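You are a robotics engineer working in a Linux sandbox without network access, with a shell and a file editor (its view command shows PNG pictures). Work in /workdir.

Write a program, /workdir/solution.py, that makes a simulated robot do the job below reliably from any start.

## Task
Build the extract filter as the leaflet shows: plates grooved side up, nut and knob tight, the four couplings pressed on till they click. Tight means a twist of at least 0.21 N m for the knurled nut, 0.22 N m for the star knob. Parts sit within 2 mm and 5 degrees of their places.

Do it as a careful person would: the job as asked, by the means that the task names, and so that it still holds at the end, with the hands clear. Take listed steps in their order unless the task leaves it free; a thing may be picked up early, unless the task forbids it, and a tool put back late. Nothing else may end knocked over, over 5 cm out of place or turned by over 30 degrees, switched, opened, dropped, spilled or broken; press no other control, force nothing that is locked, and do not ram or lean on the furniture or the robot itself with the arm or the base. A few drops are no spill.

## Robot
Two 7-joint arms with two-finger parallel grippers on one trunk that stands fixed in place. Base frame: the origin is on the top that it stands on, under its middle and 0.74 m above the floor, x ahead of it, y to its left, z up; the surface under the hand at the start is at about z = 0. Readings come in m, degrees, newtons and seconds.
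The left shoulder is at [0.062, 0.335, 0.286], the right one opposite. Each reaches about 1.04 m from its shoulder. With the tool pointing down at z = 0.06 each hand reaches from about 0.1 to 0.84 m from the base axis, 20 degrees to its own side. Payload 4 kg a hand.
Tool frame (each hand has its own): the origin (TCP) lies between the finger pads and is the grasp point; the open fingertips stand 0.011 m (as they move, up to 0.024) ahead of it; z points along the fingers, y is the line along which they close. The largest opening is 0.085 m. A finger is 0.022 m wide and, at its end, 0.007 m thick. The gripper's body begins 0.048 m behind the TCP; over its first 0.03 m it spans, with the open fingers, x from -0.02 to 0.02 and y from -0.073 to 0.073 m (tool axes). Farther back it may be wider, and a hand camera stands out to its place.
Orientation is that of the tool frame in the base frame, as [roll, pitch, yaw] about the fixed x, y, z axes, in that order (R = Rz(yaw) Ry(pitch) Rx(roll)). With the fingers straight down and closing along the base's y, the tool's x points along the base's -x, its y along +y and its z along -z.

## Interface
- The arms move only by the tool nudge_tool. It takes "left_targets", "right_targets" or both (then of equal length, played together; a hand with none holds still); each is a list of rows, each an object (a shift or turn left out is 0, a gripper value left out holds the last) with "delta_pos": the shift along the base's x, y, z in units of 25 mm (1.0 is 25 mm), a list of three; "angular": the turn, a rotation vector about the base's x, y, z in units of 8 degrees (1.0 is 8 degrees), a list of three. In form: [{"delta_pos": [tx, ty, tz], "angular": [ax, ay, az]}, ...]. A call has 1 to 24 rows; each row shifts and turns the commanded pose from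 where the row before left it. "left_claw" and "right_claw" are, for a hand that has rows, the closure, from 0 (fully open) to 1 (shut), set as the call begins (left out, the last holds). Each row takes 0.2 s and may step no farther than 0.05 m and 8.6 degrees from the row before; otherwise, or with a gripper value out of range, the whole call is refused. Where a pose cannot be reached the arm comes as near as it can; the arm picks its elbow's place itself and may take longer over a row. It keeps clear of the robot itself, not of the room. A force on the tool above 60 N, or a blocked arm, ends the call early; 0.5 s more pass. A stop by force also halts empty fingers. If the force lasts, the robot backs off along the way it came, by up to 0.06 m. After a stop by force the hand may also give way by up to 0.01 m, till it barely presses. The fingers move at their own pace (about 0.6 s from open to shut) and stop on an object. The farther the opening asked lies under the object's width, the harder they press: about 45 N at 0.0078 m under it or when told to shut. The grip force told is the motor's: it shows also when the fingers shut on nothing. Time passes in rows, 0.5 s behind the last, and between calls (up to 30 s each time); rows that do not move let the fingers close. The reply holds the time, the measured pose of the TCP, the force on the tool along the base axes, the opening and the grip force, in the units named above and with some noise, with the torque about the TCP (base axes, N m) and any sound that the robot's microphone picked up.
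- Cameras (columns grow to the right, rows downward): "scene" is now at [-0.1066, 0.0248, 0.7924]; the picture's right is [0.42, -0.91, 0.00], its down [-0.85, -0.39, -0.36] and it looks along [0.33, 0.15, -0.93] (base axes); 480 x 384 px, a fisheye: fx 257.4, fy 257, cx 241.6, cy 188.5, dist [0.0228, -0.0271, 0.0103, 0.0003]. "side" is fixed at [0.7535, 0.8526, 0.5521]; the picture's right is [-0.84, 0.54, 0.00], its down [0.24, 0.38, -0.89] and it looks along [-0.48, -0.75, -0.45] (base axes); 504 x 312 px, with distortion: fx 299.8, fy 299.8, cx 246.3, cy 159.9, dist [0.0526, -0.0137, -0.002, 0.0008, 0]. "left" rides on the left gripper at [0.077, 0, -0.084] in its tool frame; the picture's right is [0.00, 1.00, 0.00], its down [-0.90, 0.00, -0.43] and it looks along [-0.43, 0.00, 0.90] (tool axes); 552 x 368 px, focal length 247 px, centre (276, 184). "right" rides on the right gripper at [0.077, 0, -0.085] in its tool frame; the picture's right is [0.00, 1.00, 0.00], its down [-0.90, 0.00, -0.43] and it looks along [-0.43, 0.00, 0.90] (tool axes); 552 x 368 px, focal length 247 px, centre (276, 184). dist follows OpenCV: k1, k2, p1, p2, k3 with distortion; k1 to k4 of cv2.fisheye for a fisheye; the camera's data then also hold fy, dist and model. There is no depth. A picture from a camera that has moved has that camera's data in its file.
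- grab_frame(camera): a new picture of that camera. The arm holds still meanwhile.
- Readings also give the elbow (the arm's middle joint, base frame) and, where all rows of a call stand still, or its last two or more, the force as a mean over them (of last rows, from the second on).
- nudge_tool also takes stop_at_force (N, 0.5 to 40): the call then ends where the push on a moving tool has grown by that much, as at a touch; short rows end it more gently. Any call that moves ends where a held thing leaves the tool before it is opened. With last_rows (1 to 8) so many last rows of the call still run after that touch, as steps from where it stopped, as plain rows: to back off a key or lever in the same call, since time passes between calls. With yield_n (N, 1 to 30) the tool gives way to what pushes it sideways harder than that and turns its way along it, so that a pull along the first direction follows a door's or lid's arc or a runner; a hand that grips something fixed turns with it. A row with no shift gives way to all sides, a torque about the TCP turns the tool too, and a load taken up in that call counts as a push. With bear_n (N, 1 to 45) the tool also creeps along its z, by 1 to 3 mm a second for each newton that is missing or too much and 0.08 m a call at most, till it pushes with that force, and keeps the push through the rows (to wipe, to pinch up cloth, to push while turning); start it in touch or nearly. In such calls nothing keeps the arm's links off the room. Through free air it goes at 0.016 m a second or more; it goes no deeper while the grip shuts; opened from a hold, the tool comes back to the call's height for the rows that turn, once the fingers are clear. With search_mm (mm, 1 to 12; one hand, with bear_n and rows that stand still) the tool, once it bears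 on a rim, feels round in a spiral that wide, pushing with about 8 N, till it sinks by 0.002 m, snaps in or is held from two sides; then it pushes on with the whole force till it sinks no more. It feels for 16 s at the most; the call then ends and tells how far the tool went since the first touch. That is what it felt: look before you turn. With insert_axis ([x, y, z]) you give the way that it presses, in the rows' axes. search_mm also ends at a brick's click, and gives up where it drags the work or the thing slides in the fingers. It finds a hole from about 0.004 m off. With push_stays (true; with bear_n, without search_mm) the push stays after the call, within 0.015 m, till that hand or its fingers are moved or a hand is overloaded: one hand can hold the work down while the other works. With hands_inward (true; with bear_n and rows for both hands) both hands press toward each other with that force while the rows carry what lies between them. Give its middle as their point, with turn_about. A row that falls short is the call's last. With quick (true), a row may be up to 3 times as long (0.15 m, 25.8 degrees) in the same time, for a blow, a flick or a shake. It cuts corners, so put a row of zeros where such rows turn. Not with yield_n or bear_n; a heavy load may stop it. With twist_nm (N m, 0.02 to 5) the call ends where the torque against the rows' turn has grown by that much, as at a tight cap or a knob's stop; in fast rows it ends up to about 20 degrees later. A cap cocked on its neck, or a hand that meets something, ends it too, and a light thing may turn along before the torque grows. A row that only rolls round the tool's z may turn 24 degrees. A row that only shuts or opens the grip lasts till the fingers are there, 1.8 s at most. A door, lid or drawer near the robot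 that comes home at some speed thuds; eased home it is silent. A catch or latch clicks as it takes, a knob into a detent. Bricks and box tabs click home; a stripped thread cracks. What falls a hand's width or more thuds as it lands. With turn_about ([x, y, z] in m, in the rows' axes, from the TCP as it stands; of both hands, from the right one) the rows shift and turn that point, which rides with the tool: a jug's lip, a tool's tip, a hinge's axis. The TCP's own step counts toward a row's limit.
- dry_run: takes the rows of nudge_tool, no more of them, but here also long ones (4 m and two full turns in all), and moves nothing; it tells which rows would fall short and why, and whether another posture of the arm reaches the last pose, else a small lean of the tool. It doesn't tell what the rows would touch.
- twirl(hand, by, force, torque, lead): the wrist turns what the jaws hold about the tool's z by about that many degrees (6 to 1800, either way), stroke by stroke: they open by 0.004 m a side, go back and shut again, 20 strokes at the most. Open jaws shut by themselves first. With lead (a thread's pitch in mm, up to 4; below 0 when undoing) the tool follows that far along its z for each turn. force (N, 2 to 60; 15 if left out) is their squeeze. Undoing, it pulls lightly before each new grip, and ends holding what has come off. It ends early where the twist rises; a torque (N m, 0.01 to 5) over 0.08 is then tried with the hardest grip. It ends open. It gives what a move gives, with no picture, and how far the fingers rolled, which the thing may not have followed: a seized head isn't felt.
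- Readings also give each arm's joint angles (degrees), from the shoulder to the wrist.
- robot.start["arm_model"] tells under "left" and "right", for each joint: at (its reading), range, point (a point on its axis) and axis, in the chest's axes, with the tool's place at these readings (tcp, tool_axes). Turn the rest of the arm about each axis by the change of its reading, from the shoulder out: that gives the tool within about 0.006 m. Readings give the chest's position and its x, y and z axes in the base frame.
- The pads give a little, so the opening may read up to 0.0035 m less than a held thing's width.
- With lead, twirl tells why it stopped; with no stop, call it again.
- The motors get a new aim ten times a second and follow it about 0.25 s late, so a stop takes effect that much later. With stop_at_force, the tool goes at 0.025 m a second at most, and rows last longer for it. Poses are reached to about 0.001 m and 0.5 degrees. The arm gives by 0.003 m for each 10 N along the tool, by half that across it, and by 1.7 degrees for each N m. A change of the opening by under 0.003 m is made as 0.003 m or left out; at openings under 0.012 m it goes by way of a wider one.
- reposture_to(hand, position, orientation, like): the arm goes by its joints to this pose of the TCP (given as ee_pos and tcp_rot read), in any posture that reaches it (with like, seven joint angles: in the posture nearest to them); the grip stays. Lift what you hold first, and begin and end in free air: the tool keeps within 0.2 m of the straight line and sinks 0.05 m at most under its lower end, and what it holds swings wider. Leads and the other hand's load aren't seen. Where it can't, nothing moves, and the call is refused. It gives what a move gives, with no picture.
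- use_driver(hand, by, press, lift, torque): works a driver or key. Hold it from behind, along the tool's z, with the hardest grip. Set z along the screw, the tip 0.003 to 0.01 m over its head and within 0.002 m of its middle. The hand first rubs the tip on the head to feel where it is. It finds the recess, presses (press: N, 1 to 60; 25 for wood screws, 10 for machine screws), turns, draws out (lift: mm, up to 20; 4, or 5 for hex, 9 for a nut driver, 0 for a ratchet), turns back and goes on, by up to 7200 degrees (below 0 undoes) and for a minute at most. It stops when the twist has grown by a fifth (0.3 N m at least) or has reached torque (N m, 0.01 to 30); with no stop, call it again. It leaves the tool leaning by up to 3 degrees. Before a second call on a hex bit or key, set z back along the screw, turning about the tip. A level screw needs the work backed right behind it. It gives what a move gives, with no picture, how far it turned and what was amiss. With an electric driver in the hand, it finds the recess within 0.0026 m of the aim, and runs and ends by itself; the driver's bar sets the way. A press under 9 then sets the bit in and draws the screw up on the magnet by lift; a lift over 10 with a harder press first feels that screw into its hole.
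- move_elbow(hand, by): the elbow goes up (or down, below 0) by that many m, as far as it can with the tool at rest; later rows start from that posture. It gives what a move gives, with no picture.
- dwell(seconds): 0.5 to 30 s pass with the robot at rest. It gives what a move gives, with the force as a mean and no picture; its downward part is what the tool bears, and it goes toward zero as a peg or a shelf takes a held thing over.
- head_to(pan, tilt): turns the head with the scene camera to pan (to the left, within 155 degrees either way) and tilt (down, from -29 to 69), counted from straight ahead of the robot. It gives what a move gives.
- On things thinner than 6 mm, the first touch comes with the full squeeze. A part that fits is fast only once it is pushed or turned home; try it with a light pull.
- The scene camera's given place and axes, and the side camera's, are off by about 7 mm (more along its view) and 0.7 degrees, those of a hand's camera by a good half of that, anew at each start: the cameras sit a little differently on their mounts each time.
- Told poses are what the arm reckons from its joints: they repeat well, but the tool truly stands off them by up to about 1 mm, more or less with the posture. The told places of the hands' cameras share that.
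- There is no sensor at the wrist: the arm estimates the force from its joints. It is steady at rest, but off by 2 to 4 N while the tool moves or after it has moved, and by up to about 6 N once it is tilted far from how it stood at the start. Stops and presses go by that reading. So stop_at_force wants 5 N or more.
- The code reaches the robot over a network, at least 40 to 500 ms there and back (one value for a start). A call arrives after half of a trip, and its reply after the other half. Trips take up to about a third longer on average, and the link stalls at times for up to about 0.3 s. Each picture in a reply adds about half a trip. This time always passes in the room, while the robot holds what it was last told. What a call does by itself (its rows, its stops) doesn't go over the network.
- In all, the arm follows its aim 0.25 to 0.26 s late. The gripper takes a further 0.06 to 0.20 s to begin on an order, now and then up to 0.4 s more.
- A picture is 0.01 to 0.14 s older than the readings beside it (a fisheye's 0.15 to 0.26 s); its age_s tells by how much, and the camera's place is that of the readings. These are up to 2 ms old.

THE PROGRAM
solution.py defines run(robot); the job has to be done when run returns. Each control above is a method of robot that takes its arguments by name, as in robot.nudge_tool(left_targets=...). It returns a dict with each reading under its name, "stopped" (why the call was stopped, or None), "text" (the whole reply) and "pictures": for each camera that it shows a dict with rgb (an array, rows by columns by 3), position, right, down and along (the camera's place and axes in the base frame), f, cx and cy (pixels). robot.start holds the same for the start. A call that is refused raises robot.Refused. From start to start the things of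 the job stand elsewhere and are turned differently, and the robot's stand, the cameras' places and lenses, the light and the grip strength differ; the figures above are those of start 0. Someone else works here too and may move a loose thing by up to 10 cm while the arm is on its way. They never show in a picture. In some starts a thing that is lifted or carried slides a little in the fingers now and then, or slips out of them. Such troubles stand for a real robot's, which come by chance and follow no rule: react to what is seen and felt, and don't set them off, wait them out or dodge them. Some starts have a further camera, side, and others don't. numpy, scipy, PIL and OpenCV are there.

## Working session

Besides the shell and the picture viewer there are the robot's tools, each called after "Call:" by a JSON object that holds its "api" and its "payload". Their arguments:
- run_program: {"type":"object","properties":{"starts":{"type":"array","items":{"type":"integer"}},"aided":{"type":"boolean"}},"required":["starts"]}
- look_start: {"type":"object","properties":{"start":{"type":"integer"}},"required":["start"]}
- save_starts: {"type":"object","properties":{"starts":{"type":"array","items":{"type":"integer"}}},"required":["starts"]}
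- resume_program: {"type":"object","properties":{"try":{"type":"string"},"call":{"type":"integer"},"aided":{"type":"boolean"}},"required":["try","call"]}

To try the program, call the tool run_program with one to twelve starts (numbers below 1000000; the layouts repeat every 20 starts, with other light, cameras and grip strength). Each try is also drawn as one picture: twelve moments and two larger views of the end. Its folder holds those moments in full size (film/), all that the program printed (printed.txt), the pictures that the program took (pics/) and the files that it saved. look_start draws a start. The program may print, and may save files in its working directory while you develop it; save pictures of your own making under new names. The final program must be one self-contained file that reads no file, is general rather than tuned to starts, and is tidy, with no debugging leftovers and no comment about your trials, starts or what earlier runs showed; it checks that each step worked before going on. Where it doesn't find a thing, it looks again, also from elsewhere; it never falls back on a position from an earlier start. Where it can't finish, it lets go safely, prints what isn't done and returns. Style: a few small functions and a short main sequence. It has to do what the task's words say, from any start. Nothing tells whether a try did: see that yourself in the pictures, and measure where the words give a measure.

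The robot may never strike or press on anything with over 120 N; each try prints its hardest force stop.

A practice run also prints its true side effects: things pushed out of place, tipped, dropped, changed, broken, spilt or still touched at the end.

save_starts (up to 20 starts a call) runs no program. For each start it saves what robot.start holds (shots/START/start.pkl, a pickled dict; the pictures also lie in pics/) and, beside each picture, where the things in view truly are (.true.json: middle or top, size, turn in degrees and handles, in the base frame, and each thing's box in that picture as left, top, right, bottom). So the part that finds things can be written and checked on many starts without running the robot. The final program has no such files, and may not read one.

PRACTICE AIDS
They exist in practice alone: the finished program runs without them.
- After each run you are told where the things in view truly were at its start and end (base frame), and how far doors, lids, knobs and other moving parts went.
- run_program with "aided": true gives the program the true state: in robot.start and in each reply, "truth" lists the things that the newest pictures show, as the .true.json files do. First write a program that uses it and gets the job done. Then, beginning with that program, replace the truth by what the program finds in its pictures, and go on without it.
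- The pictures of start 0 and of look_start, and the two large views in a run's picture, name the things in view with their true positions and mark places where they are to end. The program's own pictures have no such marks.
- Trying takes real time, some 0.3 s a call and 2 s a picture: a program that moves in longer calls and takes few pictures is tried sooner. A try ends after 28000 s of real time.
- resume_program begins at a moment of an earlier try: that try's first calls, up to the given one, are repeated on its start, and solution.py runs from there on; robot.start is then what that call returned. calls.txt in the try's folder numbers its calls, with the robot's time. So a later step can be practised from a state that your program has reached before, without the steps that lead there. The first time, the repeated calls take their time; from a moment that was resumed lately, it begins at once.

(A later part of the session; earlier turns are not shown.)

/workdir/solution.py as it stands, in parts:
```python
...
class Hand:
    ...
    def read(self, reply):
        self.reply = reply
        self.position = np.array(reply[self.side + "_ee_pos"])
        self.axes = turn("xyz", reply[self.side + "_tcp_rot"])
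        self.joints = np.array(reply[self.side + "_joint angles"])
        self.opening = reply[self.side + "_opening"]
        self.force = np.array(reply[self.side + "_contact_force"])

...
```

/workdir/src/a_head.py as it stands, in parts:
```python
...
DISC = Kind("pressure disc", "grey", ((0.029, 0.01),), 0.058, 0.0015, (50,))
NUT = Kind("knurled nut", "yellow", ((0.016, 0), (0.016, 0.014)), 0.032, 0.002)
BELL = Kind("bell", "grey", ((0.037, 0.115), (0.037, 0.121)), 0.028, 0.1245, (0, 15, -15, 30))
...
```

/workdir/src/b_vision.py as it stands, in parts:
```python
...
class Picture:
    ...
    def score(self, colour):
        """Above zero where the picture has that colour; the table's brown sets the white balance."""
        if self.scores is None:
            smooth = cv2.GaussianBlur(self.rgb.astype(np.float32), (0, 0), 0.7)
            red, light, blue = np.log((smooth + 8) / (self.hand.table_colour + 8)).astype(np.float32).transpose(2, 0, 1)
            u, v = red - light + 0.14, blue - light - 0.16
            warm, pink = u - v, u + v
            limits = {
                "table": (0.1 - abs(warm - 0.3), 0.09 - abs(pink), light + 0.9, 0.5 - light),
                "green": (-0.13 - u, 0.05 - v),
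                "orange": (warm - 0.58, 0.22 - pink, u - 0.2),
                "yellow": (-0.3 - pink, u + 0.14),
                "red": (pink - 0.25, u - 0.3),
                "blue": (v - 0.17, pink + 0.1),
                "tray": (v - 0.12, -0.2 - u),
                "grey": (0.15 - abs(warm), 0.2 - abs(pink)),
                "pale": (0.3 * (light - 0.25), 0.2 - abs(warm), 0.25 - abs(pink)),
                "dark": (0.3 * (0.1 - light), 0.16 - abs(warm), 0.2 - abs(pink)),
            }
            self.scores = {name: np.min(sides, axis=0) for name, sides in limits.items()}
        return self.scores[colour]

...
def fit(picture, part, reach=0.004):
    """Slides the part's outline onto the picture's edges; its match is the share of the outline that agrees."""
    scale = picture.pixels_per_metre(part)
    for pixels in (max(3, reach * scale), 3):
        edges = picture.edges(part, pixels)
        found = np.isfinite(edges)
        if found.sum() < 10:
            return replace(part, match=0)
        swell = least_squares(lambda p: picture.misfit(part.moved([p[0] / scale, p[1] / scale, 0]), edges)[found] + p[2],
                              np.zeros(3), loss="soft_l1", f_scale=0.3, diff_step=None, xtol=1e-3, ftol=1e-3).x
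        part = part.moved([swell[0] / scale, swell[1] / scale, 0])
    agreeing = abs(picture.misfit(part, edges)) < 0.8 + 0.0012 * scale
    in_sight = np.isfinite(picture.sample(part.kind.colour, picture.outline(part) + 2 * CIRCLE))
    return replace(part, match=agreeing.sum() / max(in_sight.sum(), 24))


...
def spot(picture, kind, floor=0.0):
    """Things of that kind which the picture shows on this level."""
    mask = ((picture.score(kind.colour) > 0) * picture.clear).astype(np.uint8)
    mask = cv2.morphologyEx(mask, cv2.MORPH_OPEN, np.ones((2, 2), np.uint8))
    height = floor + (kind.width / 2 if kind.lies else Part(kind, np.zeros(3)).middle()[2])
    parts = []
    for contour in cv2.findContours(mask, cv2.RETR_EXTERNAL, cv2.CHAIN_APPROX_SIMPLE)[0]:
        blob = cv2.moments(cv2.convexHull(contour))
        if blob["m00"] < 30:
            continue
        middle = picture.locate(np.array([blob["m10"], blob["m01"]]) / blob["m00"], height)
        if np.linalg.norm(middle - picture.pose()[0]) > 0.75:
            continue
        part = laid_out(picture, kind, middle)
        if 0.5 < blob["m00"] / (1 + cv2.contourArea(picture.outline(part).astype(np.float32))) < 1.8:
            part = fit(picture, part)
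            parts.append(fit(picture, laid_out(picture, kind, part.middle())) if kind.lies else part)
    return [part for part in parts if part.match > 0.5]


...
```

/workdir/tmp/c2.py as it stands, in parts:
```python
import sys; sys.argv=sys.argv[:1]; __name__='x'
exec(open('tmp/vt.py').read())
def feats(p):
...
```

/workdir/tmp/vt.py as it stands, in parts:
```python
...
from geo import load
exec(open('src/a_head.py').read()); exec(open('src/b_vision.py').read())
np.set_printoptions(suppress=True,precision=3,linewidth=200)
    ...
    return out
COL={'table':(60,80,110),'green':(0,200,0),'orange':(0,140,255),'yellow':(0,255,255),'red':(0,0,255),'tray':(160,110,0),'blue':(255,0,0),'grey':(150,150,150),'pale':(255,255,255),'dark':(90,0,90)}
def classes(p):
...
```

View /workdir/tmp/a.png

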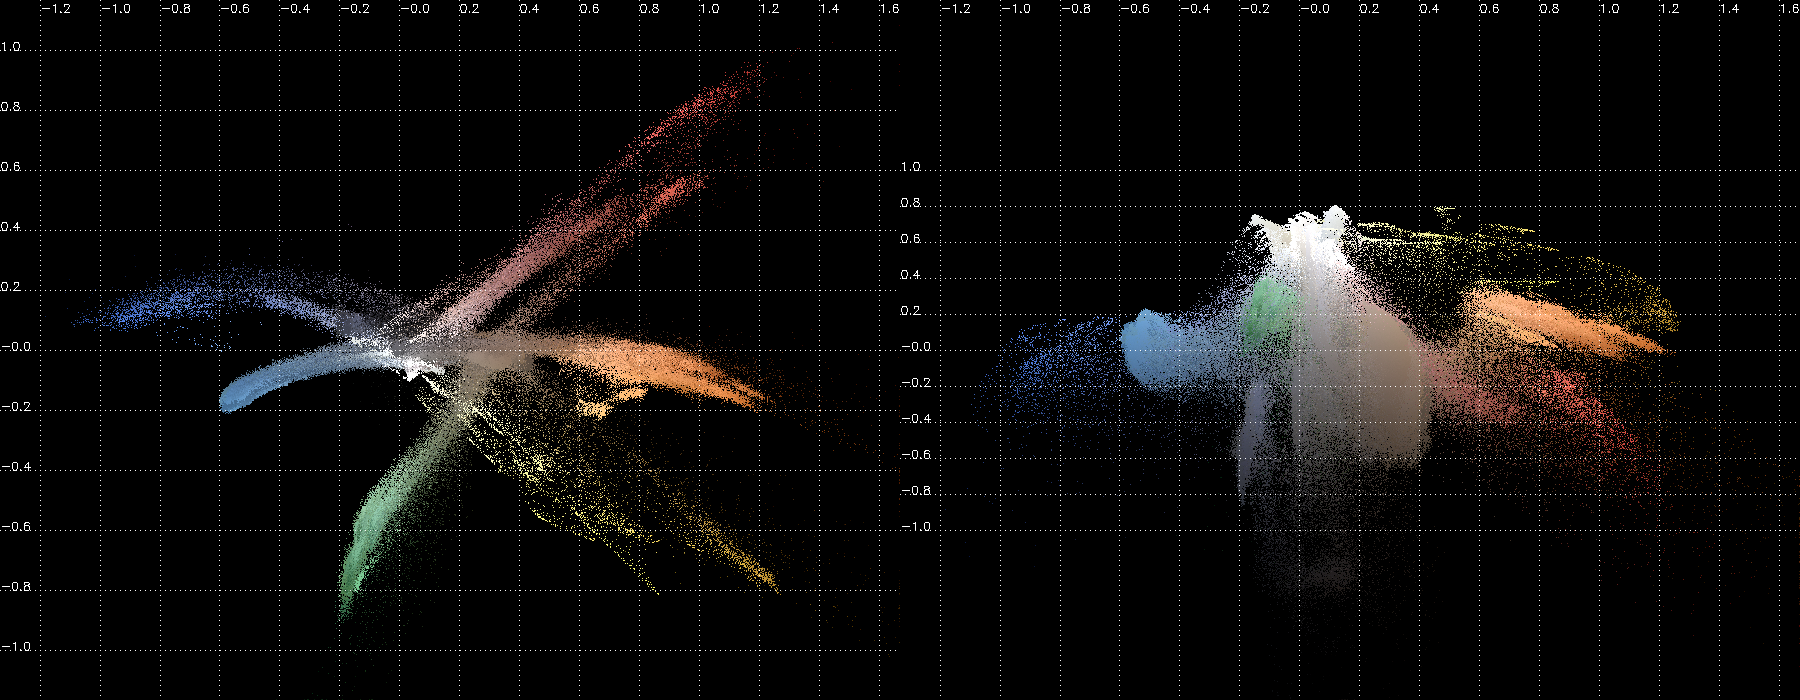

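```bash
cd /workdir; python3 - <<'E'
s=open('src/b_vision.py').read()
a=s.index("            u, v = red"); b=s.index("        return self.scores[colour]")
s=s[:a]+'''            warm, pink = red - blue + 0.3, red + blue - 2 * light - 0.02
            plain = np.min([0.16 + 0.4 * np.clip(light - 0.25, 0, 1) - abs(warm), 0.2 - abs(pink)], axis=0)
            glare = (smooth[..., 1] - self.hand.table_colour[1]) / (255 - self.hand.table_colour[1]) - 0.75
            self.scores = {
                "table": np.min([0.16 - abs(warm - 0.33), 0.09 - abs(pink), light + 0.9, 0.4 - light], axis=0),
                "green": np.minimum(-0.27 - pink, -0.6 * pink - warm),
                "orange": np.min([warm - 0.51, 0.2 * warm - pink, 0.4 * warm + pink], axis=0),
                "brass": np.maximum(np.min([-0.22 - pink, -0.4 * warm - pink, warm + 0.4 * pink], axis=0), glare),
                "red": np.min([pink - 0.15, pink - 0.3 * warm, warm - 0.1], axis=0),
                "blue": np.minimum(-0.25 - warm, pink + 0.02),
                "tray": np.minimum(-0.2 - warm, 0.02 - pink),
                "grey": plain,
                "pale": np.minimum(plain, 0.4 * (light - 0.05)),
                "dark": np.maximum(np.minimum(plain, 0.4 * (0.15 - light)), 0.4 * (-1 - light)),
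            }
'''+s[b:]
s=s.replace("""    mask = cv2.morphologyEx(mask, cv2.MORPH_OPEN, np.ones((2, 2), np.uint8))
""","").replace("max(in_sight.sum(), 24))","max(in_sight.sum(), agreeing.sum(), 24))").replace(" diff_step=None,","")
open('src/b_vision.py','w').write(s)
s=open('src/a_head.py').read().replace('"yellow"','"brass"'); open('src/a_head.py','w').write(s)
s=open('tmp/vt.py').read().replace("'yellow':(0,255,255),","").replace("'table':(60,80,110),","'table':(60,80,110),'brass':(0,255,255),"); open('tmp/vt.py','w').write(s)
E
python3 tmp/vt.py 3 7
```

```text
0.28 0.37 0.18 0.17 0.2 0.17 0.2 0.17 
```

View /workdir/tmp/a.png

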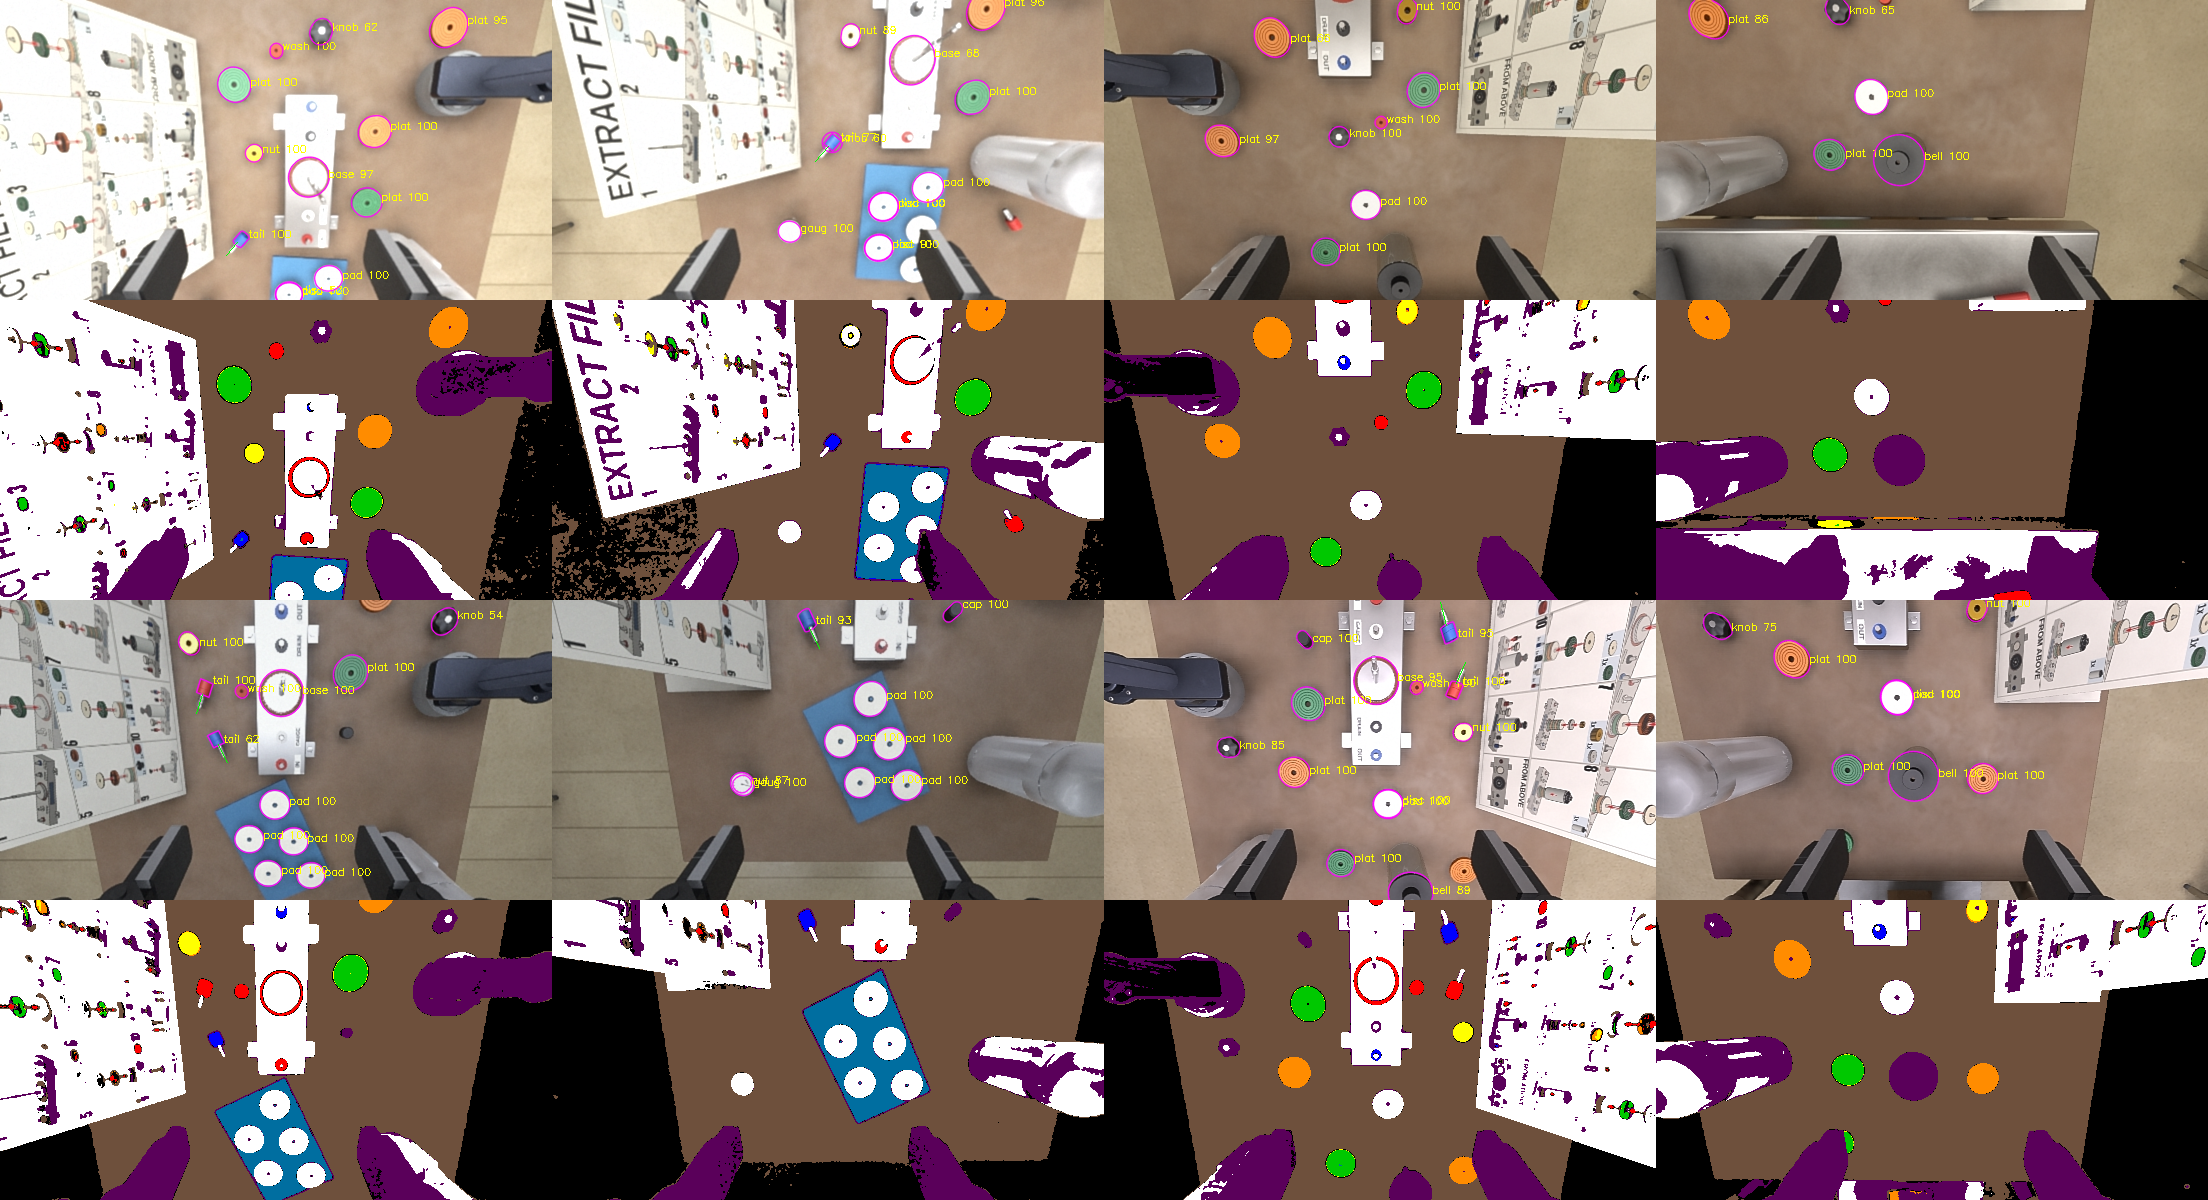

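```bash
cd /workdir; ls -la . src dev old tmp | head -100
```

```text
.:
total 76
drwxr-xr-x 10 agent agent  4096 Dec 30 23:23 .
drwxr-xr-x 22 root  root   4096 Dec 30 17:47 ..
-rw-r--r--  1 agent agent   524 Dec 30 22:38 crop.py
drwxr-xr-x  2 agent agent  4096 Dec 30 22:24 dev
-rw-r--r--  1 agent agent  1427 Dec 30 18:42 geo.py
-rw-r--r--  1 agent agent  1978 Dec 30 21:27 lib0.py
-rw-r--r--  1 agent agent   658 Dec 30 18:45 mont.py
drwxr-xr-x  2 agent agent  4096 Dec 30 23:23 old
drwxr-xr-x  2 agent agent  4096 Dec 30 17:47 pics
drwxr-xr-x 28 agent agent  4096 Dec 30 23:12 runs
drwxr-xr-x 22 agent agent  4096 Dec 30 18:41 shots
-rw-r--r--  1 agent agent 12210 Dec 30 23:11 solution.py
drwxr-xr-x  2 agent agent  4096 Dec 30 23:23 src
drwxr-xr-x  3 agent agent  4096 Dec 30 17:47 start0
drwxr-xr-x  2 agent agent  4096 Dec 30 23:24 tmp

dev:
total 32
drwxr-xr-x  2 agent agent 4096 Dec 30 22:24 .
drwxr-xr-x 10 agent agent 4096 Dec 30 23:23 ..
-rw-r--r--  1 agent agent 2451 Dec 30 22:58 common.py
-rw-r--r--  1 agent agent 2072 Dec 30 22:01 exp1.py
-rw-r--r--  1 agent agent 2377 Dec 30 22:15 exp2.py
-rw-r--r--  1 agent agent 1812 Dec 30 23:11 exp3.py
-rw-r--r--  1 agent agent 2006 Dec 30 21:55 plan0.py
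-rw-r--r--  1 agent agent  627 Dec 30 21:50 survey.py

old:
total 16
drwxr-xr-x  2 agent agent 4096 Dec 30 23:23 .
drwxr-xr-x 10 agent agent 4096 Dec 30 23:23 ..
-rw-r--r--  1 agent agent 5941 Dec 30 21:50 a_motion.py

src:
total 20
drwxr-xr-x  2 agent agent 4096 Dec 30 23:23 .
drwxr-xr-x 10 agent agent 4096 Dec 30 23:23 ..
-rw-r--r--  1 agent agent 3287 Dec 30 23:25 a_head.py
-rw-r--r--  1 agent agent 7357 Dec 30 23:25 b_vision.py

tmp:
total 16100
drwxr-xr-x  2 agent agent    4096 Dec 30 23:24 .
drwxr-xr-x 10 agent agent    4096 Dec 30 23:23 ..
-rw-r--r--  1 agent agent 2059658 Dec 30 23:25 a.png
-rw-r--r--  1 agent agent 2737784 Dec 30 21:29 b.png
-rw-r--r--  1 agent agent    3921 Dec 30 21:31 ba.py
-rw-r--r--  1 agent agent    3991 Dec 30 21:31 ba2.py
-rw-r--r--  1 agent agent    1627 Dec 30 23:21 c1.py
-rw-r--r--  1 agent agent    1158 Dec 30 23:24 c2.py
-rw-r--r--  1 agent agent     176 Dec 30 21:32 cal0.npy
-rw-r--r--  1 agent agent     560 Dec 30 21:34 k.py
-rw-r--r--  1 agent agent 2954289 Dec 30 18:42 m0.png
-rw-r--r--  1 agent agent 2940218 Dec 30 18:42 m1.png
-rw-r--r--  1 agent agent    1085 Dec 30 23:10 m1.py
-rw-r--r--  1 agent agent 3009024 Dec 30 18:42 m2.png
-rw-r--r--  1 agent agent 2695671 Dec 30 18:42 m3.png
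-rw-r--r--  1 agent agent    1277 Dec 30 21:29 o.py
-rw-r--r--  1 agent agent     999 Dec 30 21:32 o2.py
-rw-r--r--  1 agent agent    1413 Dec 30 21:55 t1.py
-rw-r--r--  1 agent agent     268 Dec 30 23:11 t2.py
-rw-r--r--  1 agent agent   18721 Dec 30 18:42 truth.txt
-rw-r--r--  1 agent agent    2037 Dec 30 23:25 vt.py
```

```bash
cd /workdir; cat src/a_head.py; cat src/b_vision.py
```

```text
"""Builds the extract filter: stacks plates and pads, closes the bell and presses on the couplings."""
import itertools
from dataclasses import dataclass, field, replace

import cv2
import numpy as np
from scipy.ndimage import map_coordinates
from scipy.optimize import least_squares
from scipy.spatial.transform import Rotation

X, Y, UP = np.eye(3)
CIRCLE = np.array([[np.cos(a), np.sin(a)] for a in np.linspace(0, 2 * np.pi, 48, endpoint=False)])


class Setback(Exception):
    """A step did not work."""


# ---------------------------------------------------------------- the kit (all lengths in m)

@dataclass(frozen=True)
class Kind:
    name: str
    colour: str
    circles: tuple       # (radius, height) of the circles whose outline shows that colour
    width: float = 0     # across the grip
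    tips: float = 0      # how far up from its foot the fingertips take it
    tilts: tuple = (0,)  # leans of the hand that suit its place, best first
    lies: bool = False


GREEN = Kind("green plate", "green", ((0.029, 0), (0.029, 0.01)), 0.058, 0.0015, (50,))
ORANGE = replace(GREEN, name="orange plate", colour="orange")
PAD = Kind("filter pad", "pale", ((0.029, 0), (0.029, 0.004)), 0.058, -0.005, (50,))
DISC = Kind("pressure disc", "grey", ((0.029, 0.01),), 0.058, 0.0015, (50,))
NUT = Kind("knurled nut", "brass", ((0.016, 0), (0.016, 0.014)), 0.032, 0.002)
BELL = Kind("bell", "grey", ((0.037, 0.115), (0.037, 0.121)), 0.028, 0.1245, (0, 15, -15, 30))
WASHER = Kind("sealing washer", "red", ((0.011, 0), (0.011, 0.008)), 0.022, 0.0015, (0, 15, -15, 30))
KNOB = Kind("star knob", "dark", ((0.009, 0), (0.0185, 0.015), (0.0175, 0.025)), 0.035, 0.012)
GAUGE = Kind("gauge", "pale", ((0.0215, 0.042),), 0.044, 0.028, (25, -20, 40))
CAP = Kind("drain cap", "dark", ((0.01, 0), (0.01, 0.024)), 0.02, 0.008, (25, -20, 40))
RED_TAIL = Kind("red tail", "red", ((0.011, 0), (0.011, 0.024)), 0.022, 0.017, (-35, 52, -30, 58, -40), True)
BLUE_TAIL = replace(RED_TAIL, name="blue tail", colour="blue")

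SEAL = Kind("seal of the base", "red", ((0.038, 0.028),))
IN_MARK = Kind("red mark of the base", "red", ((0.011, 0.028), (0.011, 0.031)))
OUT_MARK = replace(IN_MARK, name="blue mark of the base", colour="blue")

STACK = [GREEN, PAD, ORANGE, PAD, GREEN, PAD, ORANGE, PAD, GREEN, PAD, DISC]
PORTS = {RED_TAIL: 0.125, GAUGE: 0.075, CAP: -0.075, BLUE_TAIL: -0.125}
KIT = STACK + [NUT, BELL, WASHER, KNOB] + list(PORTS)
PEG_SEAT = 0.017


@dataclass(eq=False)
class Part:
    kind: Kind
    foot: np.ndarray  # middle of the face that goes downward on the filter
    axis: np.ndarray = field(default_factory=UP.copy)
    match: float = 0  # how well the pictures showed it

    def points(self):
        across = np.linalg.svd(self.axis[None])[2][1:]
        return np.vstack([self.foot + height * self.axis + radius * CIRCLE @ across
                          for radius, height in self.kind.circles])

    def middle(self):
        return self.foot + self.axis * np.mean([height for _, height in self.kind.circles])

    def moved(self, shift):
        return replace(self, foot=self.foot + shift)


def heading(degrees):
    return np.array([np.cos(np.radians(degrees)), np.sin(np.radians(degrees)), 0])


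def apart(a, b):
    return np.linalg.norm(a.middle()[:2] - b.middle()[:2])


# ---------------------------------------------------------------- seeing

class Picture:
    """A picture of a hand's camera."""

    def __init__(self, shot, hand):
        self.hand, self.rgb, self.scores = hand, shot["rgb"], None
        self.focal, self.centre = shot["f"], np.array([shot["cx"], shot["cy"]])
        self.told_position = np.array(shot["position"])
        self.told_axes = Rotation.from_matrix(np.array([shot["right"], shot["down"], shot["along"]]).T).as_matrix()
        rows, columns = np.indices(self.rgb.shape[:2])
        between_fingers = (abs(columns - self.centre[0]) < 900 * hand.opening - 6) & (rows < 340)
        self.clear = ((rows < 208) | between_fingers).astype(np.float32)

    def pose(self):
        mount = self.hand.mount
        return (self.told_position + self.told_axes @ mount[:3],
                self.told_axes @ Rotation.from_rotvec(mount[3:]).as_matrix())

    def project(self, points):
        position, axes = self.pose()
        local = (points - position) @ axes
        return local[..., :2] / np.maximum(local[..., 2:], 1e-3) * self.focal + self.centre

    def locate(self, pixel, height):
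        position, axes = self.pose()
        ray = axes @ np.append(pixel - self.centre, self.focal)
        return position + ray * (height - position[2]) / ray[2]

    def score(self, colour):
        """Above zero where the picture has that colour; the table's brown sets the white balance."""
        if self.scores is None:
            smooth = cv2.GaussianBlur(self.rgb.astype(np.float32), (0, 0), 0.7)
            red, light, blue = np.log((smooth + 8) / (self.hand.table_colour + 8)).astype(np.float32).transpose(2, 0, 1)
            warm, pink = red - blue + 0.3, red + blue - 2 * light - 0.02
            plain = np.min([0.16 + 0.4 * np.clip(light - 0.25, 0, 1) - abs(warm), 0.2 - abs(pink)], axis=0)
            glare = (smooth[..., 1] - self.hand.table_colour[1]) / (255 - self.hand.table_colour[1]) - 0.75
            self.scores = {
                "table": np.min([0.16 - abs(warm - 0.33), 0.09 - abs(pink), light + 0.9, 0.4 - light], axis=0),
                "green": np.minimum(-0.27 - pink, -0.6 * pink - warm),
                "orange": np.min([warm - 0.51, 0.2 * warm - pink, 0.4 * warm + pink], axis=0),
                "brass": np.maximum(np.min([-0.22 - pink, -0.4 * warm - pink, warm + 0.4 * pink], axis=0), glare),
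                "red": np.min([pink - 0.15, pink - 0.3 * warm, warm - 0.1], axis=0),
                "blue": np.minimum(-0.25 - warm, pink + 0.02),
                "tray": np.minimum(-0.2 - warm, 0.02 - pink),
                "grey": plain,
                "pale": np.minimum(plain, 0.4 * (light - 0.05)),
                "dark": np.maximum(np.minimum(plain, 0.4 * (0.15 - light)), 0.4 * (-1 - light)),
            }
        return self.scores[colour]

    def sample(self, colour, pixels):
        """The colour's score at these pixels; NaN where they are out of sight."""
        where = [pixels[..., 1], pixels[..., 0]]
        return np.where(map_coordinates(self.clear, where, order=1) > 0.99,
                        map_coordinates(self.score(colour), where, order=1), np.nan)

    def outline(self, part):
        """The part's outermost pixel in each direction."""
        pixels = self.project(part.points())
        return pixels[(pixels @ CIRCLE.T).argmax(axis=0)]

    def edges(self, part, reach):
        """Where the part's colour ends nearest to its outline, as extents in each direction; NaN where it doesn't."""
        outline, steps = self.outline(part), np.arange(-reach, reach + 0.1, 0.5)
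        scores = self.sample(part.kind.colour, outline[:, None] + steps[:, None] * CIRCLE[:, None])
        inner, outer = scores[:, :-1], scores[:, 1:]
        ends = (inner > 0) & (outer <= 0)
        offsets = np.where(ends, steps[:-1] + 0.5 * inner / np.where(ends, inner - outer, 1), np.inf)
        nearest = offsets[np.arange(len(CIRCLE)), abs(offsets).argmin(axis=1)]
        return np.where(np.isfinite(nearest), (outline * CIRCLE).sum(axis=1) + nearest, np.nan)

    def misfit(self, part, edges):
        return (self.outline(part) * CIRCLE).sum(axis=1) - edges

    def pixels_per_metre(self, part):
        return self.focal / np.linalg.norm(part.middle() - self.pose()[0])


def fit(picture, part, reach=0.004):
    """Slides the part's outline onto the picture's edges; its match is the share of the outline that agrees."""
    scale = picture.pixels_per_metre(part)
    for pixels in (max(3, reach * scale), 3):
        edges = picture.edges(part, pixels)
        found = np.isfinite(edges)
        if found.sum() < 10:
            return replace(part, match=0)
        swell = least_squares(lambda p: picture.misfit(part.moved([p[0] / scale, p[1] / scale, 0]), edges)[found] + p[2],
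                              np.zeros(3), loss="soft_l1", f_scale=0.3, xtol=1e-3, ftol=1e-3).x
        part = part.moved([swell[0] / scale, swell[1] / scale, 0])
    agreeing = abs(picture.misfit(part, edges)) < 0.8 + 0.0012 * scale
    in_sight = np.isfinite(picture.sample(part.kind.colour, picture.outline(part) + 2 * CIRCLE))
    return replace(part, match=agreeing.sum() / max(in_sight.sum(), agreeing.sum(), 24))


def laid_out(picture, kind, middle):
    """The part whose middle lies there; a tail points where its barb hides the table."""
    if not kind.lies:
        part = Part(kind, np.zeros(3))
        return part.moved(middle - part.middle())
    directions = np.array([heading(angle) for angle in range(0, 360, 5)])
    barbs = middle + directions[:, None] * np.linspace(0.018, 0.034, 9)[:, None]
    covered = np.nan_to_num(np.clip(0.03 - picture.sample("table", picture.project(barbs)), 0, 0.12)).mean(axis=1)
    weights = np.clip(covered - 0.6 * covered.max(), 0, None) * (directions @ directions[covered.argmax()] > 0.8)
    axis = weights @ directions + 1e-9 * X
    axis /= np.linalg.norm(axis)
    return Part(kind, middle - 0.012 * axis, axis)


def spot(picture, kind, floor=0.0):
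    """Things of that kind which the picture shows on this level."""
    mask = ((picture.score(kind.colour) > 0) * picture.clear).astype(np.uint8)
    height = floor + (kind.width / 2 if kind.lies else Part(kind, np.zeros(3)).middle()[2])
    parts = []
    for contour in cv2.findContours(mask, cv2.RETR_EXTERNAL, cv2.CHAIN_APPROX_SIMPLE)[0]:
        blob = cv2.moments(cv2.convexHull(contour))
        if blob["m00"] < 30:
            continue
        middle = picture.locate(np.array([blob["m10"], blob["m01"]]) / blob["m00"], height)
        if np.linalg.norm(middle - picture.pose()[0]) > 0.75:
            continue
        part = laid_out(picture, kind, middle)
        if 0.5 < blob["m00"] / (1 + cv2.contourArea(picture.outline(part).astype(np.float32))) < 1.8:
            part = fit(picture, part)
            parts.append(fit(picture, laid_out(picture, kind, part.middle())) if kind.lies else part)
    return [part for part in parts if part.match > 0.5]


def stands_free(picture, part):
    """Whether the table or the tray shows around the part, as it doesn't around a drawing."""
    around = picture.outline(part) + (2 + 0.006 * picture.pixels_per_metre(part)) * CIRCLE
    ground = np.maximum(picture.sample("table", around), picture.sample("tray", around))
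    return (ground > -0.02).sum() > 0.4 * np.isfinite(ground).sum()
```

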